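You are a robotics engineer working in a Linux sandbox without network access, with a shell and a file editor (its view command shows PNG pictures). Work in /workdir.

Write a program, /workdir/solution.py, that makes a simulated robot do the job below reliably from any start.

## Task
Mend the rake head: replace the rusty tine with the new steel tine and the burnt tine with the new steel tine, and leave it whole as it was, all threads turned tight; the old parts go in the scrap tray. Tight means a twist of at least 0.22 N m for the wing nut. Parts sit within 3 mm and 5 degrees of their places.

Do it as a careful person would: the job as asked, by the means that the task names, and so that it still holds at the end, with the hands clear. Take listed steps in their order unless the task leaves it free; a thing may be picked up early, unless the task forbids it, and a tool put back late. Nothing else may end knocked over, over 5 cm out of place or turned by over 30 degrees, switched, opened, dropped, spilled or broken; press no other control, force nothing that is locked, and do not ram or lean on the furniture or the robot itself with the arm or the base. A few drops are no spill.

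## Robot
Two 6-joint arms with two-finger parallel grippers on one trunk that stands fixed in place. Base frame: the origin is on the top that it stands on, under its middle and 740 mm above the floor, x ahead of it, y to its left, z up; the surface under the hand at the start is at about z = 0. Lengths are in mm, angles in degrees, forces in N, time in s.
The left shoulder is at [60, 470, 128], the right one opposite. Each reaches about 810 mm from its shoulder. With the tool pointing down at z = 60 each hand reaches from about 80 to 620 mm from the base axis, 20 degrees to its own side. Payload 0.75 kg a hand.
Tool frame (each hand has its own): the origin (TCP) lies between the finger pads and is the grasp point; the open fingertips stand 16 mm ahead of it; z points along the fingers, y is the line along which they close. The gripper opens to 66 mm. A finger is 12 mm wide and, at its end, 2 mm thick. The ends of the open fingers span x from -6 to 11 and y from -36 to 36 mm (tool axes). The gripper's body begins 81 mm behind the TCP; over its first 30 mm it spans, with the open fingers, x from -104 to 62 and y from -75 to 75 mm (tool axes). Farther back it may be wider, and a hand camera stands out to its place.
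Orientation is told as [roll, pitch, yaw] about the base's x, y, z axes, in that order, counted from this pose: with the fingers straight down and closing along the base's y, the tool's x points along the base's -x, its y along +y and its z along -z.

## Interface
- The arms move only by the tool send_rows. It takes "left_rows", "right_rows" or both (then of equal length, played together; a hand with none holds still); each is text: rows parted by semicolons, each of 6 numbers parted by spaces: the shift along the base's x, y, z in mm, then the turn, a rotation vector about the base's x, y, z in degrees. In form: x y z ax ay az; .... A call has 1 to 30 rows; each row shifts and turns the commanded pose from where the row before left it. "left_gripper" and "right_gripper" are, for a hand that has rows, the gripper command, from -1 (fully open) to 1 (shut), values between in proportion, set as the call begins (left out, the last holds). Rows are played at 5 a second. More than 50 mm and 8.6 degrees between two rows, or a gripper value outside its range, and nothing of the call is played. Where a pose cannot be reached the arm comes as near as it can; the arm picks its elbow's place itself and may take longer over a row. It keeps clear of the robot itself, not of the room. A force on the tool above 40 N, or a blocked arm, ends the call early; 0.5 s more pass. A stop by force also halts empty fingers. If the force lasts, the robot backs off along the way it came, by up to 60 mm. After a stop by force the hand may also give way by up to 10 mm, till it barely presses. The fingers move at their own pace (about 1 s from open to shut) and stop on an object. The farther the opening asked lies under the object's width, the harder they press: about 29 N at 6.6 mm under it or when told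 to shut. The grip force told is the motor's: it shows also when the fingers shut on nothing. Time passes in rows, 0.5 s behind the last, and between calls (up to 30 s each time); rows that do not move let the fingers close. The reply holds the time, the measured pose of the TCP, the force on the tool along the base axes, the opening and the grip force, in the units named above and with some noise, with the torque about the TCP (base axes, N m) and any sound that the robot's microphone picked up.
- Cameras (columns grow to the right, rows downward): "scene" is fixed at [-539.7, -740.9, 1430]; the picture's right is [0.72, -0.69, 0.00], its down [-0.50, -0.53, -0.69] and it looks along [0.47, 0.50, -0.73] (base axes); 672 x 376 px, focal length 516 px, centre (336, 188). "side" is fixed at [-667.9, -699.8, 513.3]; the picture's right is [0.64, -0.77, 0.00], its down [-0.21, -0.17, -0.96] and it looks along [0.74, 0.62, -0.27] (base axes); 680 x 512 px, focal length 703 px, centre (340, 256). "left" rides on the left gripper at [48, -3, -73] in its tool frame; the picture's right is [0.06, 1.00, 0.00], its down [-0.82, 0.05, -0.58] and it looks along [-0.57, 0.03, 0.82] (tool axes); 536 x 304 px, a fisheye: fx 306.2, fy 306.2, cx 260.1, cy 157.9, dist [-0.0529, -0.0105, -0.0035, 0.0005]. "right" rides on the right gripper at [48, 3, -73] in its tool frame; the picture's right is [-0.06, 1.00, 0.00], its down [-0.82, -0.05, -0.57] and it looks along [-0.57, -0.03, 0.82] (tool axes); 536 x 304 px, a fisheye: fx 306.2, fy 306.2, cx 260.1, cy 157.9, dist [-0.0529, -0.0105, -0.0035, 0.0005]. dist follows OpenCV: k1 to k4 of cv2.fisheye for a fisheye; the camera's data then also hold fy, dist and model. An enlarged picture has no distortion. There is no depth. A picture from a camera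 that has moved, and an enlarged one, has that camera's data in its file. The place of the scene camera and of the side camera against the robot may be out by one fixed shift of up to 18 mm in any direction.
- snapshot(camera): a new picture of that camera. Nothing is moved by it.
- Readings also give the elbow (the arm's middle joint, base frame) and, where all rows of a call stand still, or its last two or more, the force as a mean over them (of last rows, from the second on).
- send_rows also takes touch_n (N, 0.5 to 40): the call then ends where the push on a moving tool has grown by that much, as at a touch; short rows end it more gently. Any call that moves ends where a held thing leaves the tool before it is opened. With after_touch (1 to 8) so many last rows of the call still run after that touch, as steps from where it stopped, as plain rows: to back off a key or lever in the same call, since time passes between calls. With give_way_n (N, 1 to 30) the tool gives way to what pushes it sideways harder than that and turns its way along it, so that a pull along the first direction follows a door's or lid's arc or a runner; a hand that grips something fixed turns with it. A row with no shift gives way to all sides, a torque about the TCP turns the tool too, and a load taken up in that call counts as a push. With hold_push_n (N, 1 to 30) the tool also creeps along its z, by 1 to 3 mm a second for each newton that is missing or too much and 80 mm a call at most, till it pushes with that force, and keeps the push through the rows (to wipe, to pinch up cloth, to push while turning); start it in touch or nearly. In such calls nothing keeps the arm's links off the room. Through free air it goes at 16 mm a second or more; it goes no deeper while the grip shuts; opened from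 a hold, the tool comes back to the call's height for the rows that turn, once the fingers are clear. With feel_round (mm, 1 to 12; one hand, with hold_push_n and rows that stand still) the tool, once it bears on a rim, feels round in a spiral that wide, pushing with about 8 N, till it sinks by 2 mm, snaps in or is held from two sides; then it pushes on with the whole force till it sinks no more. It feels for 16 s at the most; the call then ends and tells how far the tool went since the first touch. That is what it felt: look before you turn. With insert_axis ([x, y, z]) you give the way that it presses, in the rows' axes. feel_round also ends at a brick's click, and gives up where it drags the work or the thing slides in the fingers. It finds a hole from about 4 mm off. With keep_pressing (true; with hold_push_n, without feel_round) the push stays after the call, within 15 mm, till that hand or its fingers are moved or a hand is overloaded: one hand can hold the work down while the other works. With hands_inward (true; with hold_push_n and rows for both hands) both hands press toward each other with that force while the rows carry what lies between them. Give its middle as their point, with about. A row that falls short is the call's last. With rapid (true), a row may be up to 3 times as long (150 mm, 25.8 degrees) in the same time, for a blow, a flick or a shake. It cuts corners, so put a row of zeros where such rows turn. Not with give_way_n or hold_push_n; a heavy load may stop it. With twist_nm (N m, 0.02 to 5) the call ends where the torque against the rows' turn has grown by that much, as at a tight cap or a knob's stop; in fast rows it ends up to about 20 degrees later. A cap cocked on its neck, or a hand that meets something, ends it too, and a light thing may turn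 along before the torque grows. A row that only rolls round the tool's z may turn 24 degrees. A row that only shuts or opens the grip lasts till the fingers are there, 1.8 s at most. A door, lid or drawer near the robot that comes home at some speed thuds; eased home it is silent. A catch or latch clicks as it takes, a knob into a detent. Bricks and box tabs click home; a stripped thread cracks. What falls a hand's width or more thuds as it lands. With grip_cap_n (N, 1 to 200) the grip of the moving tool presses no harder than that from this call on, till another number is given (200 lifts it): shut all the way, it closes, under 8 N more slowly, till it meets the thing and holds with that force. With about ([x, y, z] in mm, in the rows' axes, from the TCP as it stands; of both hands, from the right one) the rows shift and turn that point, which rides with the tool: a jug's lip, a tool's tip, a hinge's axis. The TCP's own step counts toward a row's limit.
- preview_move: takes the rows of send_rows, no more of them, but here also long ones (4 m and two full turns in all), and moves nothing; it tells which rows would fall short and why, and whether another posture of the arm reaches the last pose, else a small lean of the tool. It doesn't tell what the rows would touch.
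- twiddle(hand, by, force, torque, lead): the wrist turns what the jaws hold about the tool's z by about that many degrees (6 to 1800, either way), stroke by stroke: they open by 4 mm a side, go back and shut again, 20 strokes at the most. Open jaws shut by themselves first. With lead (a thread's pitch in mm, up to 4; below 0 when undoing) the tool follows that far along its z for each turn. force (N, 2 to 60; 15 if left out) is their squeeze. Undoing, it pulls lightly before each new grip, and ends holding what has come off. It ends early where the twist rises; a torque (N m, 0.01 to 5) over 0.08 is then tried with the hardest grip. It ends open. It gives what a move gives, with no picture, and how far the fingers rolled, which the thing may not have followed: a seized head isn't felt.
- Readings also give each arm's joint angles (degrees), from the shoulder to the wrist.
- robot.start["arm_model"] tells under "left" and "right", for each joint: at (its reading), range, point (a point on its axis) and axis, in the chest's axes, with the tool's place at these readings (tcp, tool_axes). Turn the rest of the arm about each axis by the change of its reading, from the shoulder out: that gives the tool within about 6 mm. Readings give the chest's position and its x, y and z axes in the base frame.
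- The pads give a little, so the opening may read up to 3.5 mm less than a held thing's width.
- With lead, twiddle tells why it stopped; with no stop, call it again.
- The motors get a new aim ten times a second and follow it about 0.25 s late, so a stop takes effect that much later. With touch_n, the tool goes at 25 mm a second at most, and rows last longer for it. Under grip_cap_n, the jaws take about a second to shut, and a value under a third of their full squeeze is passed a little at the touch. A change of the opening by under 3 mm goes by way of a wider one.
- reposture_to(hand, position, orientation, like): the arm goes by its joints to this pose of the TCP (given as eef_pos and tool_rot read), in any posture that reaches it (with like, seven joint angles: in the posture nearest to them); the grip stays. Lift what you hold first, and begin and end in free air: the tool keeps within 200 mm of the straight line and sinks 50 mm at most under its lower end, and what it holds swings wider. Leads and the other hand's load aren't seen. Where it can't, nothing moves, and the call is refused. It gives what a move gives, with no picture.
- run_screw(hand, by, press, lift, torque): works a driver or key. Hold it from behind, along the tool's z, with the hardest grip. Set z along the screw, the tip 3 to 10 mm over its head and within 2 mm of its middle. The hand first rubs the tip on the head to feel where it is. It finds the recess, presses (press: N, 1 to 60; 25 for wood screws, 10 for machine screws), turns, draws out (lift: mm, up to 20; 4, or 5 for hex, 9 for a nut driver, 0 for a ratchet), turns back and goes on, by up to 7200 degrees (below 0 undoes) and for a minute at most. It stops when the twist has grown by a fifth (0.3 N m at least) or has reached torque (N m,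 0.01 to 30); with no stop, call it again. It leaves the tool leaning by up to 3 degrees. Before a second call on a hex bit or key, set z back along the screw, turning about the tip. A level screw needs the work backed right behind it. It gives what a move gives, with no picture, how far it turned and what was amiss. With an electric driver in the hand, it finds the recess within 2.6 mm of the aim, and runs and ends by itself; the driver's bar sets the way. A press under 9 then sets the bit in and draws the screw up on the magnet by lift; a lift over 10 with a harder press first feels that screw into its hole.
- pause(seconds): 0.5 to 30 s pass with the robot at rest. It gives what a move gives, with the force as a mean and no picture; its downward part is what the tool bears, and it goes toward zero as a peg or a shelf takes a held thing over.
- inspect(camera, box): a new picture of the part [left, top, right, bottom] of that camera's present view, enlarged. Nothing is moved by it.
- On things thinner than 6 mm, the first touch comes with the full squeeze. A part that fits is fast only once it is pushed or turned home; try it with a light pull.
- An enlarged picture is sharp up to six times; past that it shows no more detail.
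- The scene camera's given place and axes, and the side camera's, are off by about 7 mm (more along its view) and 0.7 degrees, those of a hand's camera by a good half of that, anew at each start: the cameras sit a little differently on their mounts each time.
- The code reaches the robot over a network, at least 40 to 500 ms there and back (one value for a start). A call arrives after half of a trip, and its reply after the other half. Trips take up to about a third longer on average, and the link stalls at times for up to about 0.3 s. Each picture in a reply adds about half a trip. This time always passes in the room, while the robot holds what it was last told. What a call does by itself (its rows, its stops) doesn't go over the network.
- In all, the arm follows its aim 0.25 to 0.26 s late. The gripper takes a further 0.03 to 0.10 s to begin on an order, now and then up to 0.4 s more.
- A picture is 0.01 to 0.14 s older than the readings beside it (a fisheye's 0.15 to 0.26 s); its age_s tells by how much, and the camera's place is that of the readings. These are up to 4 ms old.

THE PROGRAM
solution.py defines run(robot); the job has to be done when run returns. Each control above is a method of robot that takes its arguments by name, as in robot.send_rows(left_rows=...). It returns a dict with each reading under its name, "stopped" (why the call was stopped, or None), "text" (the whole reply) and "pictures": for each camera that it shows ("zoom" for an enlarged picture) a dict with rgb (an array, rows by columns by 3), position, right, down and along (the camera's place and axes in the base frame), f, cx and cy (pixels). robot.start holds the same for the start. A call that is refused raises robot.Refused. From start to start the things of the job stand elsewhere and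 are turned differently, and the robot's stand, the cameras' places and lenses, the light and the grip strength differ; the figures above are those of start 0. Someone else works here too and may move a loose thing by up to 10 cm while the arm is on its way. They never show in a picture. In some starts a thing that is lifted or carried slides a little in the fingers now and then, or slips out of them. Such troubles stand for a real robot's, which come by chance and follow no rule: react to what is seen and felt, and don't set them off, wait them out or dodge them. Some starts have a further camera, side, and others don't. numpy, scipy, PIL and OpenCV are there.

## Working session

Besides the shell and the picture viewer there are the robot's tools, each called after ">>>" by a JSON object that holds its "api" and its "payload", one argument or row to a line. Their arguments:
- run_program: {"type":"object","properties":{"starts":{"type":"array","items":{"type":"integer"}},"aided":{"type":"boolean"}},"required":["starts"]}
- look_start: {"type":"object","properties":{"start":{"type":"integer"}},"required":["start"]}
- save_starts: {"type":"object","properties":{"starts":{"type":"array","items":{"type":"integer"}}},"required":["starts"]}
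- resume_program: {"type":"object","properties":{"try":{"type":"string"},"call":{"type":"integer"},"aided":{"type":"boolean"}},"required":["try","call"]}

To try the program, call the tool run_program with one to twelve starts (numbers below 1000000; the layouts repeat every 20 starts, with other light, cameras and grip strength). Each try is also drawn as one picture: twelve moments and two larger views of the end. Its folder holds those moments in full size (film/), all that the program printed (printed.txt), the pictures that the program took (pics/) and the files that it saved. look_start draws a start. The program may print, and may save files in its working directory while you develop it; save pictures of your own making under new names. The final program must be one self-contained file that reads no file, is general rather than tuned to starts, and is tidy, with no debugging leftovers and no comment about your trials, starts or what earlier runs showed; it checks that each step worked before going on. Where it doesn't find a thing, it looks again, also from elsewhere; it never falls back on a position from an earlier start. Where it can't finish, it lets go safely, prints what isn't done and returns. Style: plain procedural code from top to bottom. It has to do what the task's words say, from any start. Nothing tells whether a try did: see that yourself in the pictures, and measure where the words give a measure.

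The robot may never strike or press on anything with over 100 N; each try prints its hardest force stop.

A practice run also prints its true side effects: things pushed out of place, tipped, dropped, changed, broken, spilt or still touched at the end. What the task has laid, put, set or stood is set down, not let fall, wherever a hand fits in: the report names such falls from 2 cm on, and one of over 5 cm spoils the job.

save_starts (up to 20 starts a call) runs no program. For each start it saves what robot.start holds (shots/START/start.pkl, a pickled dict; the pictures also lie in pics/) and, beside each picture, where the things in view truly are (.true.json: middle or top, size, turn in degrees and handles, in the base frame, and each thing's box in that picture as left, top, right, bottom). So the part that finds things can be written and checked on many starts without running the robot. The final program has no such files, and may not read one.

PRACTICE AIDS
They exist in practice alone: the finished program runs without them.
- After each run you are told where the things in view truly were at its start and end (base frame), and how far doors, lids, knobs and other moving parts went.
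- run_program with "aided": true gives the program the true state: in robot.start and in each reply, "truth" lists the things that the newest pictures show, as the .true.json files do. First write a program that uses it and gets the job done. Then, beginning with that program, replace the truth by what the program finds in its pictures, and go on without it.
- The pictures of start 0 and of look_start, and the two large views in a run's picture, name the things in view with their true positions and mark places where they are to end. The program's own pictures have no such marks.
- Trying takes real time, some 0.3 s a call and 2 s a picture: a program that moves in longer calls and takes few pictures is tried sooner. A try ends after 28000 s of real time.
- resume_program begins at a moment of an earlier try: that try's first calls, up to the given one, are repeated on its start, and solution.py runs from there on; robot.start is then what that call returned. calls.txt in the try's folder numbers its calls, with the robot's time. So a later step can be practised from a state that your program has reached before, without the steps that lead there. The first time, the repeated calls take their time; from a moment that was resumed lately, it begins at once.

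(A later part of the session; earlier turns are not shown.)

View /workdir/pics/a.png

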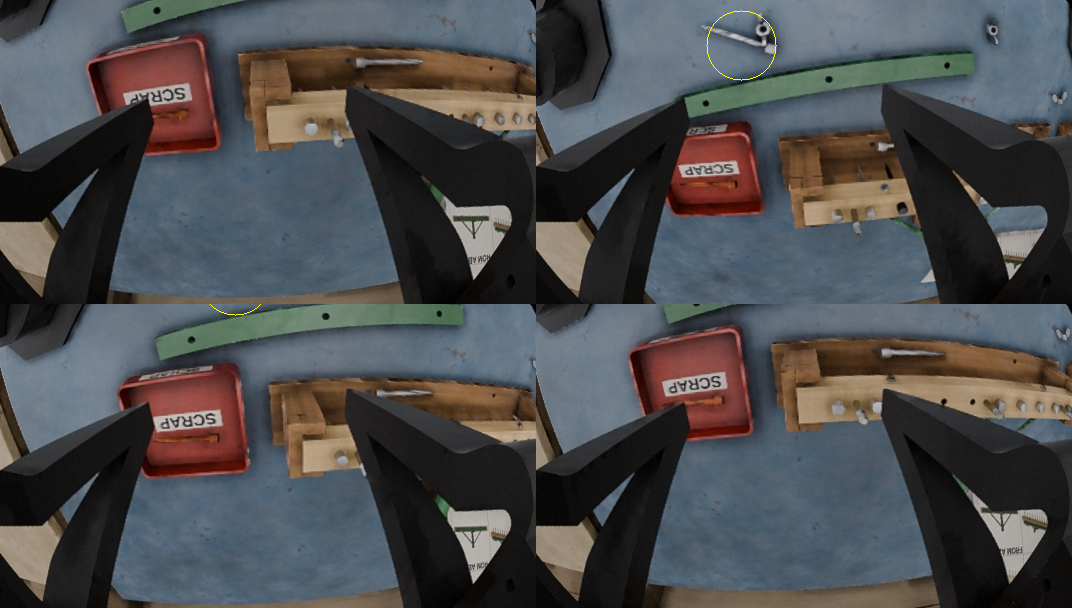

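```bash
cd /workdir; wc -l src/*.py; cat dev/build.sh; cat src/a_base.py src/a_shapes.py
```

```text
    93 src/a_base.py
   124 src/a_shapes.py
   194 src/b_model.py
   394 src/c_sight.py
   291 src/d_move.py
   240 src/e_bearings.py
   277 src/f_nuts.py
   169 src/g_strip.py
   291 src/h_tines.py
   115 src/y_run.py
  2188 total
#!/bin/bash
# build.sh final | build.sh dev [resume.pkl|-] [extra.py]
cd /workdir
cat src/[a-y]*.py > solution.py
if [ "$1" != final ]; then
  if [ -n "$2" ] && [ "$2" != - ]; then echo -e "\nRESUME = '$(realpath $2)'" >> solution.py; else echo -e "\nRESUME = None" >> solution.py; fi
  echo "TOP = '$(cat dev/top.txt)'.split()" >> solution.py
  [ -n "$3" ] && cat $3 >> solution.py
  cat dev/harness.py >> solution.py
fi
python3 -m py_compile solution.py && wc -l solution.py
"""Mends the rake head: wing nuts off, keeper strip off, two tines changed, strip on, nuts tight.

Lengths are in mm, angles in degrees, poses are 4 x 4 matrices in the base frame. One Kalman filter
holds the errors of the joint readings, the cameras' mounts and the poses of all things. It is fed
by the edges that the hand cameras see, and every move is made in its corrected coordinates.
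"""
from contextlib import suppress

import cv2
import numpy as np
from scipy.linalg import block_diag
from scipy.ndimage import gaussian_filter1d
from scipy.spatial.transform import Rotation

HANDS = ('left', 'right')
JOINTS = [0, 1, 3, 4, 5, 6]
RAD = np.pi / 180
UP = np.array([0., 0., 1.])
DOWN = np.diag([-1., 1., -1.])

WORLD = {}  # the robot, its last reading, and the filter's state and covariance
ARM = {}    # for each hand: its model, angles, commanded pose and friction
THING = {}  # for each thing: its shape, what carries it, its pose on that, its slot in the state


# ---------------------------------------------------------------- geometry

def rot(vector):
    return cv2.Rodrigues(np.asarray(vector, float) * RAD)[0]


def rotvec(rotation):
    return Rotation.from_matrix(rotation).as_rotvec(degrees=True)


def frame(position=(0, 0, 0), rotation=np.eye(3)):
    pose = np.eye(4)
    pose[:3, :3], pose[:3, 3] = rotation, position
    return pose


def apply(pose, points):
    return np.asarray(points, float) @ pose[:3, :3].T + pose[:3, 3]


def inverse(pose):
    return frame(-pose[:3, 3] @ pose[:3, :3], pose[:3, :3].T)


def skew(v):
    return np.array([[0, -v[2], v[1]], [v[2], 0, -v[0]], [-v[1], v[0], 0]])


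def norm(vectors):
    return np.linalg.norm(vectors, axis=-1)


def unit(vectors):
    return vectors / (norm(vectors)[..., None] + 1e-9)


def squared_up(rotation):
    u, _, v = np.linalg.svd(rotation)
    return u @ v


def yaw_of(pose):
    """The heading of a pose, read from its y axis so that it suits things and hands alike."""
    return np.arctan2(-pose[0, 1], pose[1, 1]) / RAD


def tilt_of(pose):
    return np.arccos(np.clip(pose[2, 2], -1, 1)) / RAD


def upright(position, yaw=0.):
    return frame(position, rot(UP * yaw))


def raised(pose, height):
    return frame(UP * height) @ pose


def backed(pose, distance):
    """A pose of the tool, drawn back along its fingers."""
    return pose @ frame(-UP * distance)


def gap(pose, goal):
    """The shift and the turn that lead from a pose to a goal."""
    return np.r_[goal[:3, 3] - pose[:3, 3], rotvec(goal[:3, :3] @ pose[:3, :3].T)]


# ---------------------------------------------------------------- the shapes of the things

TABLE, GREEN, TAN, BROWN, RED, PINK, UNKNOWN = range(7)
CHROMA = np.array([[-.22, .22], [-.38, -.2], [.2, -.42], [.42, -.5], [.75, -.05], [.36, 0], [0, 0]])  # log R/G, log B/G
# What a small part looks like: log brightness and chroma, and how far each may be off.
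STEEL, RUST, SOOT = np.array([[[4.9, -.04, .03], [1.2, .2, .2]], [[4.6, .62, -.48], [.7, .3, .22]], [[3.8, .1, .05], [.65, .45, .35]]])

STUDS = (-160, 0, 160)
TINE_HOLES = range(-180, 181, 40)
BEAM_TOP, STRIP_SEAT, NUT_SEAT, STUD_TOP = 108, 120, 134, 148
TINE_LENGTH, HEAD_HEIGHT = 97, 12
TRAY_FLOOR = 4
STRIP_HEIGHT, PITCH = 14, 1.25


def outline(corners, spacing, *more):
    """Samples (point, direction, and whatever more is given) along a line of corners."""
    rows = []
    for a, b in zip(np.array(corners[:-1], float), np.array(corners[1:], float)):
        count = max(1, round(norm(b - a) / spacing))
        rows += [[*a + (b - a) * (i + .5) / count, *unit(b - a), *more] for i in range(count)]
    return rows


def rectangle(x0, x1, y0, y1, z):
    return [(x0, y0, z), (x0, y1, z), (x1, y1, z), (x1, y0, z), (x0, y0, z)]


def lathe(profile, rims):
    """The contour of a turned part, from its (radius, height) profile and the corners that show as rims.

    A sample shows while the cosine between its facing and the way to the eye is within its two bounds.
    """
    rows = []
    for i, ((r0, z0), (r1, z1)) in enumerate(zip(profile, profile[1:])):
        for angle in np.arange(0, 360, 10):
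            turn = rot(UP * angle)
            facing = turn @ unit(np.array([z0 - z1, 0., r1 - r0]))
            rows += outline([turn @ (r0, 0, z0), turn @ (r1, 0, z1)], 1.5, *facing, -.07, .07)
            rows += [[*turn @ (profile[k][0], 0, profile[k][1]), *turn[:, 1], *facing, 0, 1]
                     for k in (i, i + 1) if rims.get(k) in (i, 'both')]
    return rows


def wings(profile, half):
    """The contour of two flat wings along y, from their (radius, height) profile and half thickness."""
    rows = []
    for side in (-1, 1):
        for x in (-half, half):
            rows += outline([(x, side * r, z) for r, z in profile], 1.2, np.sign(x), 0, 0, 0, 1)
        for (r0, z0), (r1, z1) in zip(profile, profile[1:]):
            corners = [(-half, side * r0, z0), (-half, side * r1, z1), (half, side * r1, z1), (half, side * r0, z0)]
            rows += outline(corners + corners[:1], 1.5, *unit(np.array([0., side * (z0 - z1), r1 - r0])), .1, 1)
    return rows


def mirrored(boxes):
    return [box for k, x0, x1, y0, y1, z0, z1 in boxes
            for box in ((k, x0, x1, y0, y1, z0, z1), (k, x0, x1, -y1, -y0, z0, z1))]


def shape(boxes, contour=(), **more):
    """Boxes are (colour, x0, x1, y0, y1, z0, z1); those of a known colour give edges. A shape may also have

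    patches: flat faces (colour, x0, x1, y0, y1, z) by which it is told from afar;
    shows: the score from which it counts as seen;  grip: the opening that is read while it is held;
    rests: its poses when it lies along y on a level surface.
    """
    edges, hull = [], []
    for colour, x0, x1, y0, y1, z0, z1 in boxes:
        if colour != UNKNOWN:
            posts = [[(x, y, z0), (x, y, z1)] for x in (x0, x1) for y in (y0, y1)]
            for corners in posts + [rectangle(x0, x1, y0, y1, z) for z in (z0, z1)]:
                edges += outline(corners, 3.5, 0)
        hull += [(x, y, z) for x in np.linspace(x0, x1, 2 + int(x1 - x0) // 20)
                 for y in np.linspace(y0, y1, 2 + int(y1 - y0) // 20) for z in np.linspace(z0, z1, 2 + int(z1 - z0) // 30)]
    return dict(more, boxes=np.array(boxes, float), edges=np.array(edges), hull=np.array(hull), contour=np.array(contour))


STAND = shape([(BROWN, -45, 45, -250, 250, 0, 12), (BROWN, 45, 154, -25, 25, 0, 12),
               (UNKNOWN, 126, 156, -27, 27, 12, 100)]
              + mirrored([(BROWN, -34.6, 34.6, 197.4, 235.3, 12, 80), (BROWN, -34.6, -21, 197.4, 235.3, 80, 99.6),
                          (BROWN, 21, 34.6, 197.4, 235.3, 80, 99.6), (BROWN, -21, 21, 221, 235.3, 80, 99.6)]),
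              patches=[(GREEN, -15, 15, -205, 205, NUT_SEAT), (GREEN, 20, 150, -13, 13, 102)], shows=.45)
RAKE = shape([(TAN, -20, 20, -220, 220, 80, BEAM_TOP), (UNKNOWN, 20, 152, -14, 14, 80, BEAM_TOP)]
             + [(UNKNOWN, -4, 4, y - 4, y + 4, BEAM_TOP, STUD_TOP) for y in STUDS]
             + [(UNKNOWN, -6.5, 6.5, y - 6.5, y + 6.5, BEAM_TOP, STRIP_SEAT - .1) for y in TINE_HOLES]
             + [(UNKNOWN, -4, 4, y - 4, y + 4, 23, 80) for y in TINE_HOLES])
STRIP = shape([(GREEN, -15, 15, -205, 205, 0, STRIP_HEIGHT)], patches=[(GREEN, -15, 15, -205, 205, 10)], shows=.6)
STRIP_END = shape([(GREEN, -15, 15, -45, 160, 0, STRIP_HEIGHT)], grip=29)
BLOCK = shape([(BROWN, -45, 45, -50, 50, 0, 70)], patches=[(BROWN, -50, 50, -52, 52, 35)], shows=.64)
TRAY = shape(mirrored([(UNKNOWN, -73, 73, 73, 78, 0, 30)]) + [(UNKNOWN, x, x + 5, -78, 78, 0, 30) for x in (-73, 68)],
             patches=[(RED, -76, 76, -80, 80, 16)], shows=.55)
HAND = shape([(UNKNOWN, -104, 62, -75, 75, -125, -81)])
TRUNK = shape([(UNKNOWN, -46, 46, -46, 46, 0, 75), (UNKNOWN, -25, 25, -25, 25, 75, 700)]
              + mirrored([(UNKNOWN, -45, 165, 365, 575, 0, 70), (UNKNOWN, -10, 130, 400, 540, 70, 250)]))
NUT = shape([(UNKNOWN, -8.5, 8.5, -8.5, 8.5, 0, 11), (UNKNOWN, -2.2, 2.2, -20, 20, 2, 21)],
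            lathe([(4.6, 10.7), (8.1, 10.4), (8.4, 9.7), (8.4, 0)], {0: 0, 1: 0, 3: 2})
            + wings([(6.5, 10.7), (12.1, 20), (17, 21), (20, 17.6), (19.6, 10.8), (14, 3.8), (8.3, 2.2)], 2.15),
            shows=.42, grip=37.3,
            rests=[upright((0, 0, 0), yaw) @ rest for yaw in (0, 180, 25, 205, -25, 155) for rest in (
                frame(), frame((0, 0, 21), rot((0, 180, 0))), frame((-10, 0, 12.5), rot((0, 120, 0))),
                *[frame((-10, 0, 8.4), rot((0, 90, 0)) @ rot(UP * roll)) for roll in (-18, 18)])])
TINE = shape([(UNKNOWN, -6.5, 6.5, -6.5, 6.5, -HEAD_HEIGHT, 0), (UNKNOWN, -3.5, 3.5, -3.5, 3.5, -TINE_LENGTH, -HEAD_HEIGHT)],
             lathe([(5.5, 0), (6.5, -1), (6.5, -12)], {0: 0, 2: 1}) + lathe([(3.5, -22), (3.5, -81), (1.2, -97)], {2: 1}),
             shows=.36, grip=11.5,
             rests=[upright((0, 0, 0), yaw) @ frame((0, y, 7), rot((-87.5, 0, 0))) for y in (43, 35, 51) for yaw in (0, 180)])
STRIP_HOLE = shape([], lathe([(4.6, 0), (6, 0)], {0: 0}), shows=.42)
BEAM_HOLE = shape([], lathe([(4, 0), (6, 0)], {0: 0}), shows=.42)
STUD = shape([], lathe([(2.8, 0), (2.9, 0), (4, -1.5), (4, -14)], {0: 0}), shows=.42)


def fingers(opening):
    """The fingers as stepped boxes, and the outline of their dark tips with the step in brightness across it."""
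    rows, y = [], opening / 2 - .19
    for side in (-1, 1):
        for corners, spacing in (([(7.5, y, 16), (0, y, 16.1)], .5), ([(-1.8, y + .2, 14.1), (-12.26, y + 3.2, -14)], 2),
                                 ([(12.8, y + 10.7, -4), (9, y + 3.85, 13.7)], 2)):
            rows += outline([(x, side * across, z) for x, across, z in corners], spacing, -side * .5)
    steps = [(UNKNOWN, -1.5 - .37 * b, 9 + .215 * b, y - .5 + .1 * a, y + 3.5 + .39 * b, 16.5 - b, 16.5 - a)
             for a, b in ((0, 4), (4, 10), (10, 18), (18, 28), (28, 40), (40, 52), (52, 64))]
    return shape(mirrored(steps + [(UNKNOWN, -30, 29, y + 2, y + 36, -81, -47)]), tips=np.array(rows))
```

```bash
cd /workdir; cat src/b_model.py
```

```text
# ---------------------------------------------------------------- the arms and the filter

JOINT_OFFSET = [1.5, 1.5, 1.5, 2.5, 2.5, 4]  # spread of each reading's fixed error
JOINT_FLEX = [0, .8, .8, .4, .5, 0]          # ... of its error under the arm's weight
JOINT_DRIFT = [.1, .12, .15, .2, .2, .25]    # ... of what changes from posture to posture
JOINT_PLAY = [.1, .05, .05, .1, .1, .15]     # ... of what changes with the way it last turned

# The friction model of an arm: each joint's dead band, its fixed sag, its sag under weight, and a drift in height.
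FRICTION_GUESS = [.27, .7, .45, .12, .25, .25] + [0, -.1, .3, 0, -1.3, .3] + [0] * 6 + [0]
FRICTION_SPREAD = [.08, .2, .2, .06, .1, .1] + [.1, .3, .3, .1, .6, .3] + [0, .5, .5, .3, 1, 0] + [3]
FRICTION_DRIFT = [.005] * 6 + [.02, .03, .03, .02, .04, .04] + [0] * 6 + [.35]


def kinematics(hand, angles):
    """The tool's pose at these angles, and the twist that one degree of each joint gives."""
    arm, pose, twists = ARM[hand], np.eye(4), []
    for axis, point, angle in zip(arm['axes'], arm['points'], angles - arm['zero']):
        direction, turn = pose[:3, :3] @ axis, rot(axis * angle)
        twists.append([*skew(apply(pose, point)) @ direction * RAD, *direction])
        pose = pose @ frame(point - turn @ point, turn)
    return pose @ arm['tool'], np.array(twists).T


def jacobian(twists, point):
    return np.vstack([twists[:3] - skew(point) @ twists[3:] * RAD, twists[3:]])


def angles_for(hand, goal, angles):
    """The joint angles near the given ones that put the tool at the goal, or None."""
    for _ in range(25):
        pose, twists = kinematics(hand, angles)
        error = gap(pose, goal)
        if np.abs(error).max() < .005:
            return angles
        step = np.linalg.lstsq(jacobian(twists, pose[:3, 3]), error, rcond=None)[0]
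        angles = angles + step * min(1, 15 / np.abs(step).max())
    return None


def levers(hand, angles):
    """How hard the hand's weight turns each joint, as a share of the most it can."""
    pose, twists = kinematics(hand, angles)
    return jacobian(twists, apply(pose, (0, 0, -100)))[2] / RAD / 500


def misreading(hand, angles):
    """The matrix that turns an arm's part of the state into the errors of its joint readings."""
    return np.hstack([np.eye(6), np.eye(6), np.diag(levers(hand, angles)), np.diag(ARM[hand]['heading'])])


def joint_errors(hand, angles):
    return misreading(hand, angles) @ WORLD['state'][ARM[hand]['slot']]


def new_slot(spread):
    start = len(WORLD['state'])
    WORLD['state'] = np.r_[WORLD['state'], np.zeros(len(spread))]
    WORLD['cov'] = block_diag(WORLD['cov'], np.diag(np.square(spread)))
    return np.arange(start, start + len(spread))


def note(name, form, on, pose, spread=0):
    """Notes a thing afresh at a pose on its carrier (None: the table), known to within a spread."""
    slot = THING[name]['slot'] if name in THING else new_slot(np.zeros(6))
    WORLD['state'][slot] = WORLD['cov'][slot] = WORLD['cov'][:, slot] = 0
    THING[name] = dict(shape=form, on=on, pose=pose, slot=slot)
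    loosen(name, spread)


def loosen(name, spread):
    slot = THING[name]['slot']
    WORLD['cov'][slot, slot] += np.square(spread)


def unsettle(hand, millimetres):
    """Makes the filter less sure of where a hand truly is."""
    slot = ARM[hand]['slot'][:6]
    WORLD['cov'][slot, slot] += np.square(JOINT_DRIFT) * millimetres ** 2


def put(name, on, pose):
    """Notes a known thing on a carrier, at a pose in the base frame."""
    note(name, THING[name]['shape'], on, inverse(pose_of(on)) @ pose)


def lose(name):
    """Notes that a thing has to be searched for, beginning where it was last."""
    put(name, None, pose_of(name))
    THING[name]['lost'] = True


def whereabouts(name):
    return 'lost' if 'lost' in THING[name] else THING[name]['on'] or 'table'


def locate(name):
    """The true pose of a hand or a thing, and the twist that each number of the state gives it."""
    state = WORLD['state']
    if name is None:
        return np.eye(4), np.zeros((6, len(state)))
    if name in HANDS:
        arm, effect = ARM[name], np.zeros((6, len(state)))
        matrix = misreading(name, arm['angles'])
        pose, twists = kinematics(name, arm['angles'] + matrix @ state[arm['slot']])
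        effect[:, arm['slot']] = twists @ matrix
        return pose, effect
    thing = THING[name]
    pose, effect = locate(thing['on'])
    offset = state[thing['slot']]
    pose = pose @ thing['pose'] @ frame(offset[:3], rot(offset[3:]))
    turn = pose[:3, :3]
    effect[:, thing['slot']] += np.block([[turn, skew(pose[:3, 3]) @ turn * RAD], [0 * turn, turn]])
    return pose, effect


def pose_of(name):
    return locate(name)[0]


def memory():
    """All that the filter believes now, for recall."""
    return WORLD['state'].copy(), WORLD['cov'].copy(), {name: dict(thing) for name, thing in THING.items()}


def recall(belief):
    WORLD['state'], WORLD['cov'] = belief[0].copy(), belief[1].copy()
    THING.clear()
    THING.update({name: dict(thing) for name, thing in belief[2].items()})


def set_read_pose(hand, pose, guess):
    """Takes in a new reading of a tool's pose; the farther it went, the less its drift is known."""
    arm = ARM[hand]
    angles = angles_for(hand, pose, guess)
    angles = guess if angles is None else angles
    moved = angles - arm['angles']
    arm['heading'] = np.clip(arm['heading'] + moved / .15, -1, 1)
    kept, slot = np.exp(-norm(moved * [1, 1, 1, .5, .5, .1]) / 60), arm['slot'][:6]
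    WORLD['state'][slot] *= kept
    WORLD['cov'][slot] *= kept
    WORLD['cov'][:, slot] *= kept
    WORLD['cov'][slot, slot] += (1 - kept ** 2) * np.square(JOINT_DRIFT)
    arm['angles'] = angles


def read_pose(reading, hand):
    turn = Rotation.from_euler('xyz', reading[hand + '_tool_rot'], degrees=True).as_matrix()
    return frame(reading[hand + '_eef_pos'], turn @ DOWN)


def camera_pose(picture):
    return frame(picture['position'], squared_up(np.column_stack([picture[k] for k in ('right', 'down', 'along')])))


def reading_of(hand, name):
    return WORLD['reading'][hand + '_' + name]


def gripping(hand):
    return reading_of(hand, 'grasp_force') > 3


def take_reading(reading):
    WORLD['reading'] = reading
    for hand in HANDS:
        set_read_pose(hand, read_pose(reading, hand), np.array(reading_of(hand, 'joint angles'))[JOINTS])
        THING[hand + ' fingers']['shape'] = fingers(reading_of(hand, 'gripper_width'))


def set_up(robot):
    start = robot.start
    WORLD.update(robot=robot, reading=start, finds=[], state=np.zeros(0), cov=np.zeros((0, 0)))
    ARM.clear()
    THING.clear()
    chest = frame(start['chest position'], squared_up(np.transpose(start['chest axes'])))
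    for hand in HANDS:
        model, pose, picture = start['arm_model'][hand], read_pose(start, hand), start['pictures'][hand]
        axes, points, zero, limits = (np.array(model[k], float)[JOINTS] for k in ('axis', 'point', 'at', 'range'))
        ARM[hand] = dict(
            axes=unit(axes) @ chest[:3, :3].T, points=apply(chest, points), zero=zero, limits=limits,
            tool=chest @ frame(model['tcp'], squared_up(np.transpose(model['tool_axes']))),
            angles=zero, heading=np.zeros(6), lens=lens_of(picture), mount=inverse(pose) @ camera_pose(picture),
            friction=np.array(FRICTION_GUESS, float), friction_cov=np.diag(np.square(FRICTION_SPREAD)),
            command=frame(pose[:3, 3] + UP * 3, DOWN) if tilt_of(pose) > 176 and abs(yaw_of(pose)) < 2 else pose,
            slot=new_slot(JOINT_DRIFT + JOINT_OFFSET + JOINT_FLEX + JOINT_PLAY))
        mount = ARM[hand]['mount']
        note(hand + ' mount', shape([]), hand, frame(mount[:3, 3]), [4, 4, 6, .5, .5, .5])
        note(hand + ' camera', shape([]), hand + ' mount', frame(rotation=mount[:3, :3]))
        note(hand + ' body', HAND, hand, frame())
        note(hand + ' fingers', fingers(66), hand, frame())
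    note('trunk', TRUNK, None, frame())
    take_reading(start)
```

```bash
cd /workdir; cat src/d_move.py
```

```text
# ---------------------------------------------------------------- moving

def send(plans, **options):
    """Plays a list of commanded poses for each hand in the plans; returns why that stopped early, or None.

    After a stop the robot aims so that each arm, sagging as it does, stays where it is.
    """
    jumps = {hand: gap(ARM[hand]['command'], poses[0]) for hand, poses in plans.items()}
    count = int(max(max(norm(jump[:3]) / 48, norm(jump[3:]) / 8.4) for jump in jumps.values())) + 1
    plans = {hand: [frame(ARM[hand]['command'][:3, 3] + jump[:3] * f, rot(jump[3:] * f) @ ARM[hand]['command'][:3, :3])
                    for f in np.arange(1, count) / count] + plans[hand] for hand, jump in jumps.items()}
    for first in range(0, max(map(len, plans.values())), 30):
        parts = {hand: poses[first:first + 30] for hand, poses in plans.items()}
        rows = {hand + '_rows': '; '.join(' '.join('%.3f' % value for value in gap(a, b))
                                          for a, b in zip([ARM[hand]['command']] + part, part))
                for hand, part in parts.items()}
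        reading = WORLD['robot'].send_rows(**rows, **options)
        take_reading(reading)
        stopped = reading['stopped'] or ('out of reach' if 'out of reach' in reading['text'] else None)
        for hand, part in parts.items():
            angles = ARM[hand]['angles']
            ARM[hand]['command'] = kinematics(hand, angles + friction(hand, angles)[0])[0] if stopped else part[-1]
            ARM[hand]['friction_cov'] += np.diag(np.square(FRICTION_DRIFT)) * (100 if stopped else 1)
        if stopped:
            return stopped
    return None


def true_angles(hand):
    return ARM[hand]['angles'] + joint_errors(hand, ARM[hand]['angles'])


def lag_of(hand):
    """How far each joint stands behind its command."""
    arm = ARM[hand]
    aim = angles_for(hand, arm['command'], arm['angles'])
    return np.zeros(6) if aim is None else aim - arm['angles']


def sag_terms(hand, angles):
    pose, twists = kinematics(hand, angles)
    rise = np.linalg.solve(jacobian(twists, pose[:3, 3]), np.eye(6)[2])
    return np.column_stack([np.eye(6), np.diag(levers(hand, angles)), rise.clip(-.6, .6)])


def friction(hand, angles):
    """Each joint's sag at these angles and its dead band, as learnt from the moves so far."""
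    return sag_terms(hand, angles) @ ARM[hand]['friction'][6:], ARM[hand]['friction'][:6].clip(.05)


def learn_friction(hand, way):
    """Learns from the lag of the joints that last turned a known way, or that lag more than was thought possible."""
    arm, lag = ARM[hand], lag_of(hand)
    sag, band = friction(hand, arm['angles'])
    way = np.where(way == 0, np.sign(lag - sag) * (np.abs(lag - sag) > band), way)
    terms, cov = np.hstack([np.diag(way), sag_terms(hand, arm['angles'])])[way != 0], arm['friction_cov']
    noise = np.diag(np.square([.08, .12, .15, .12, .15, .15])[way != 0])
    gain = cov @ terms.T @ np.linalg.inv(terms @ cov @ terms.T + noise)
    arm['friction'] = arm['friction'] + gain @ (lag[way != 0] - terms @ arm['friction']).clip(-1, 1)
    arm['friction_cov'] = cov - gain @ terms @ cov


def commands(hand, path):
    """The poses to command for a path of true angles, each joint led by its friction; and how each ends up turning."""
    angles, true = ARM[hand]['angles'], true_angles(hand)
    sag, band = friction(hand, angles)
    most = 1 + np.maximum(1, .35 / band)
    ahead, error = ((lag_of(hand) - sag) / band).clip(-most, most), joint_errors(hand, true)
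    poses, last, run = [], angles, np.zeros(6)
    for target in path:
        target = angles + target - true - joint_errors(hand, target) + error
        way = np.sign(target - last) * (np.abs(target - last) > .015)
        ahead = np.where((way != 0) & (ahead * way < .7), way * .95, ahead)
        run = np.where(run * way < 0, 0, run) + target - last
        poses.append(kinematics(hand, target + friction(hand, target)[0] + band * ahead)[0])
        last = target
    return poses + poses[-1:], np.sign(run) * (np.abs(run) > 1)


def follow(paths, free=False, **options):
    """Takes each hand's joints along its path of true angles; in free air that teaches their friction."""
    count, plans, ways = max(3, *map(len, paths.values())), {}, {}
    before = {hand: ARM[hand]['angles'] for hand in paths}
    for hand, path in paths.items():
        knots = np.linspace(0, len(path), count + 1)[1:]
        even = [np.interp(knots, range(len(path) + 1), joint) for joint in np.transpose([true_angles(hand), *path])]
        plans[hand], ways[hand] = commands(hand, np.transpose(even))
    stopped = send(plans, **options)
    if free and any(reading_of(hand, 'force')[2] > 14 for hand in paths):
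        stopped = stopped or 'a hand bears on something'
    for hand in paths if free and not stopped else ():
        moved = ARM[hand]['angles'] - before[hand]
        learn_friction(hand, np.sign(moved) * (np.abs(moved) > .08) if count == 3 else ways[hand])
    return stopped


def relaxed(hand):
    """The command under which the large joints neither push nor pull."""
    angles = ARM[hand]['angles']
    return kinematics(hand, angles + np.r_[friction(hand, angles)[0][:3], lag_of(hand)[3:]])[0]


def press_depth(hand):
    """How far a hand may aim beyond a surface to bear on it lightly: the nearer its shoulder, the stiffer it is."""
    return min(8, 1.5 + 4 * (norm((pose_of(hand)[:3, 3] - ARM[hand]['points'][0])[:2]) / 430) ** 3)


def jaws(opening, *hands):
    return {hand + '_gripper': 1 - opening / 33 for hand in hands}


def grip(opening, *hands):
    """Eases the arms, then opens or shuts their hands."""
    send({hand: [relaxed(hand)] for hand in hands})
    send({hand: [ARM[hand]['command']] for hand in hands}, **jaws(opening, *hands))


def within_limits(hand, angles):
    if angles is None:
        return False
    low, high = ARM[hand]['limits'].T
    read = angles - WORLD['state'][ARM[hand]['slot']][6:12]
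    return bool(np.all((read > low + [3, 3, 25, 3, 3, 3]) & (read < high - 3)))


def posture_for(hand, goal):
    """The joint angles, elbow up, at which a hand reaches a pose, or None."""
    arm = ARM[hand]
    seed = np.array([0, 15, 85, 0, 80, 0.])
    ahead, wanted = (point - arm['points'][0] for point in (kinematics(hand, seed)[0][:3, 3], goal[:3, 3]))
    seed[0] = (np.arctan2(wanted[1], wanted[0]) - np.arctan2(ahead[1], ahead[0])) / RAD * arm['axes'][0, 2]
    seed[5] = gap(kinematics(hand, seed)[0], goal)[3:] @ kinematics(hand, seed)[1][3:, 5]
    angles = angles_for(hand, goal, seed)
    angles = None if angles is None else (angles + 180) % 360 - 180
    return angles if within_limits(hand, angles) else None


def straight(hand, angles, goal, speed):
    """The joint angles along a straight line to a goal, rolling the way that the wrist allows, or None."""
    start = kinematics(hand, angles)[0]
    across = np.cross(start[:3, 2], goal[:3, 2])
    swing = unit(across) * np.arctan2(norm(across), start[:3, 2] @ goal[:3, 2]) / RAD
    short, shift = rotvec(start[:3, :3].T @ rot(-swing) @ goal[:3, :3])[2], goal[:3, 3] - start[:3, 3]
    for roll in (short, short - 360 * np.sign(short)):
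        path, count = [angles], int(max(norm(shift) / speed, np.hypot(norm(swing), roll) / 6.5)) + 1
        for f in np.arange(1, count + 1) / count:
            pose = frame(start[:3, 3] + shift * f, rot(swing * f) @ start[:3, :3] @ rot(UP * roll * f))
            path.append(angles_for(hand, pose, path[-1]))
            if not within_limits(hand, path[-1]):
                break
        else:
            return path[1:]
    return None


def route(hand, goals, speed):
    path = [true_angles(hand)]
    for goal in goals:
        leg = straight(hand, path[-1], goal, speed)
        if leg is None:
            return None
        path += leg
    return path[1:]


def require(condition, complaint):
    if not condition:
        raise RuntimeError(complaint)


def move(*goals, speed=12, **options):
    """Moves hands in straight lines; each goal holds a true pose for each of them. Returns why it stopped, or None."""
    paths = {hand: route(hand, [goal[hand] for goal in goals], speed) for hand in goals[0]}
    require(all(paths.values()), 'a hand cannot reach its goal')
    return follow(paths, **options)


def lift(height, *hands, speed=12):
    return move({hand: raised(pose_of(hand), height) for hand in hands}, speed=speed)


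def correction(hand, goal, point, tolerance):
    """The angles that bring a point of the tool to where it is in the goal, by the wrist if that will do; or None."""
    angles = true_angles(hand)
    pose, twists = kinematics(hand, angles)
    error = np.r_[apply(goal, point) - apply(pose, point), gap(pose, goal)[3:]]
    if norm(error[:2]) < tolerance and abs(error[2]) < 1 + tolerance and norm(error[3:5]) < 1 + tolerance and abs(error[5]) < max(1.2, 2 * tolerance):
        return None
    step = np.zeros(6)
    joints, rows = ([3, 4, 5], [0, 1, 5]) if abs(error[2]) < .8 + tolerance else ([1, 3, 4, 5], [0, 1, 2, 5])
    effect = jacobian(twists, apply(pose, point))
    step[joints] = np.linalg.solve(effect[np.ix_(rows, joints)], error[rows])
    if norm((error - effect @ step)[3:5]) < 1.2 and norm(error[:3]) < 8 and abs(error[5]) < 15:
        return [angles + step]
    path = route(hand, [goal], 12)
    require(path, 'a hand cannot reach its goal')
    return path


def settle(goals, point=(0, 0, 0), tolerance=.6):
    """Brings each hand exactly to its goal, as judged at a point of the tool."""
    for _ in range(6):
        paths = {hand: path for hand, goal in goals.items() if (path := correction(hand, goal, point, tolerance))}
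        if not paths:
            break
        require(not follow(paths, free=True), 'a hand met something')


def set_down(goals):
    """Lowers hands till what they hold has just reached the table."""
    for _ in range(3):
        if move({hand: raised(goal, -1) for hand, goal in goals.items()}, speed=4) or all(
                pose_of(hand)[2, 3] < goal[2, 3] + 2.5 or reading_of(hand, 'force')[2] > 8 for hand, goal in goals.items()):
            break


def plumb(goals):
    """The poses right below the hands at the heights of their goals, which keeps what settling has gained."""
    return {hand: raised(pose_of(hand), goal[2, 3] - pose_of(hand)[2, 3]) for hand, goal in goals.items()}


def feel_down(goals, pressing):
    """Lowers the pressing hands to their goals, bearing lightly; returns whether they got there.

    While they are held up, all the hands feel round in widening circles.
    """
    short = lambda hand: pose_of(hand)[2, 3] - goals[hand][2, 3]
    radius = 0
    for _ in range(18):
        most = max(map(short, pressing))
        if most < 1.5 or radius > 7:
            break
        aims = {hand: raised(goal, (max(short(hand) - 1.5, 0) - press_depth(hand)) * (hand in pressing)) for hand, goal in goals.items()}
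        circle = [rot(UP * angle)[0] * radius for angle in range(0, 361, 30)] if radius else []
        if move(*[{hand: frame(shift) @ aim for hand, aim in aims.items()} for shift in circle + [UP * 0]], speed=3):
            break
        radius = 0 if max(map(short, pressing)) < most - 1.5 else max(radius + .8, 1.8)
    return most < 1.5


def load_of(hand):
    """Points on a hand and on what it carries, in the tool's frame."""
    into = inverse(pose_of(hand))
    return np.vstack([apply(into @ pose_of(name), thing['shape']['hull']) for name, thing in THING.items()
                      if carrier_of(name) == hand and len(thing['shape']['hull'])])


def obstacles(hand, leave_out=()):
    return solids([name for name in THING if carrier_of(name) == hand] + list(leave_out)).values()


def rise_clear(hand):
    """Lifts a hand straight up, as far as it reaches, till it and its load are clear of all things."""
    load, bodies = load_of(hand), obstacles(hand)
    for _ in range(9):
        if distance_to(bodies, apply(pose_of(hand), load)).min() < 8 and route(hand, [raised(pose_of(hand), 15)], 7):
            lift(15, hand, speed=7)


def travel(hand, goal, speed=35, **options):
    """Takes a hand through free air to a goal, by the simplest way that keeps clear of all things."""
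    start, load, bodies = pose_of(hand), load_of(hand), obstacles(hand)
    margin = min(20, *(distance_to(bodies, apply(pose, load)).min() - 1.5 for pose in (start, goal)))
    ways = []
    stay, back, home = frame(), frame((-80, 0, 0)), frame((30, 110 * side_of(hand), 0))
    for first, last in ((stay, stay), (back, stay), (stay, back), (home, stay), (stay, home), (back, back), (home, home)):
        for height in (0, 170, 210, 250, 300):
            leave, arrive = (raised(pose, max(0, height - pose[2, 3])) for pose in (start, goal))
            stops = [start, leave, first @ leave, last @ arrive, arrive, goal]
            ways.append([b for a, b in zip(stops, stops[1:]) if b is goal or norm(gap(a, b)) > 1])
    best = (-1, None)
    for way in ways:
        path = route(hand, way, speed)
        if path:
            poses = [kinematics(hand, a + (b - a) * f)[0] for a, b in zip(path, path[1:]) for f in (0, .5)] + [goal]
            best = max(best, (min(distance_to(bodies, apply(pose, load)).min() for pose in poses), path), key=lambda b: b[0])
            if best[0] >= margin:
                break
    room, path = best
    require(path and room >= min(margin, 5), 'the %s hand has no free way' % hand)
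    require(not follow({hand: path}, free=True, **options), 'the %s hand was stopped on its way' % hand)


def roll(hand, degrees, opening, press=0, pace=23, **options):
    """Sets the jaws, then turns the last joint alone, anticlockwise from above, while aiming so much lower."""
    start, count = ARM[hand]['command'], int(abs(degrees) / pace) + 1
    poses = [start @ frame(rotation=rot(-UP * degrees * f)) for f in np.linspace(0, 1, count + 1)]
    pressed = [start, *(raised(pose, -press) for pose in poses), poses[-1]]
    return send({hand: pressed if press else poses}, **jaws(opening, hand), **options)
```

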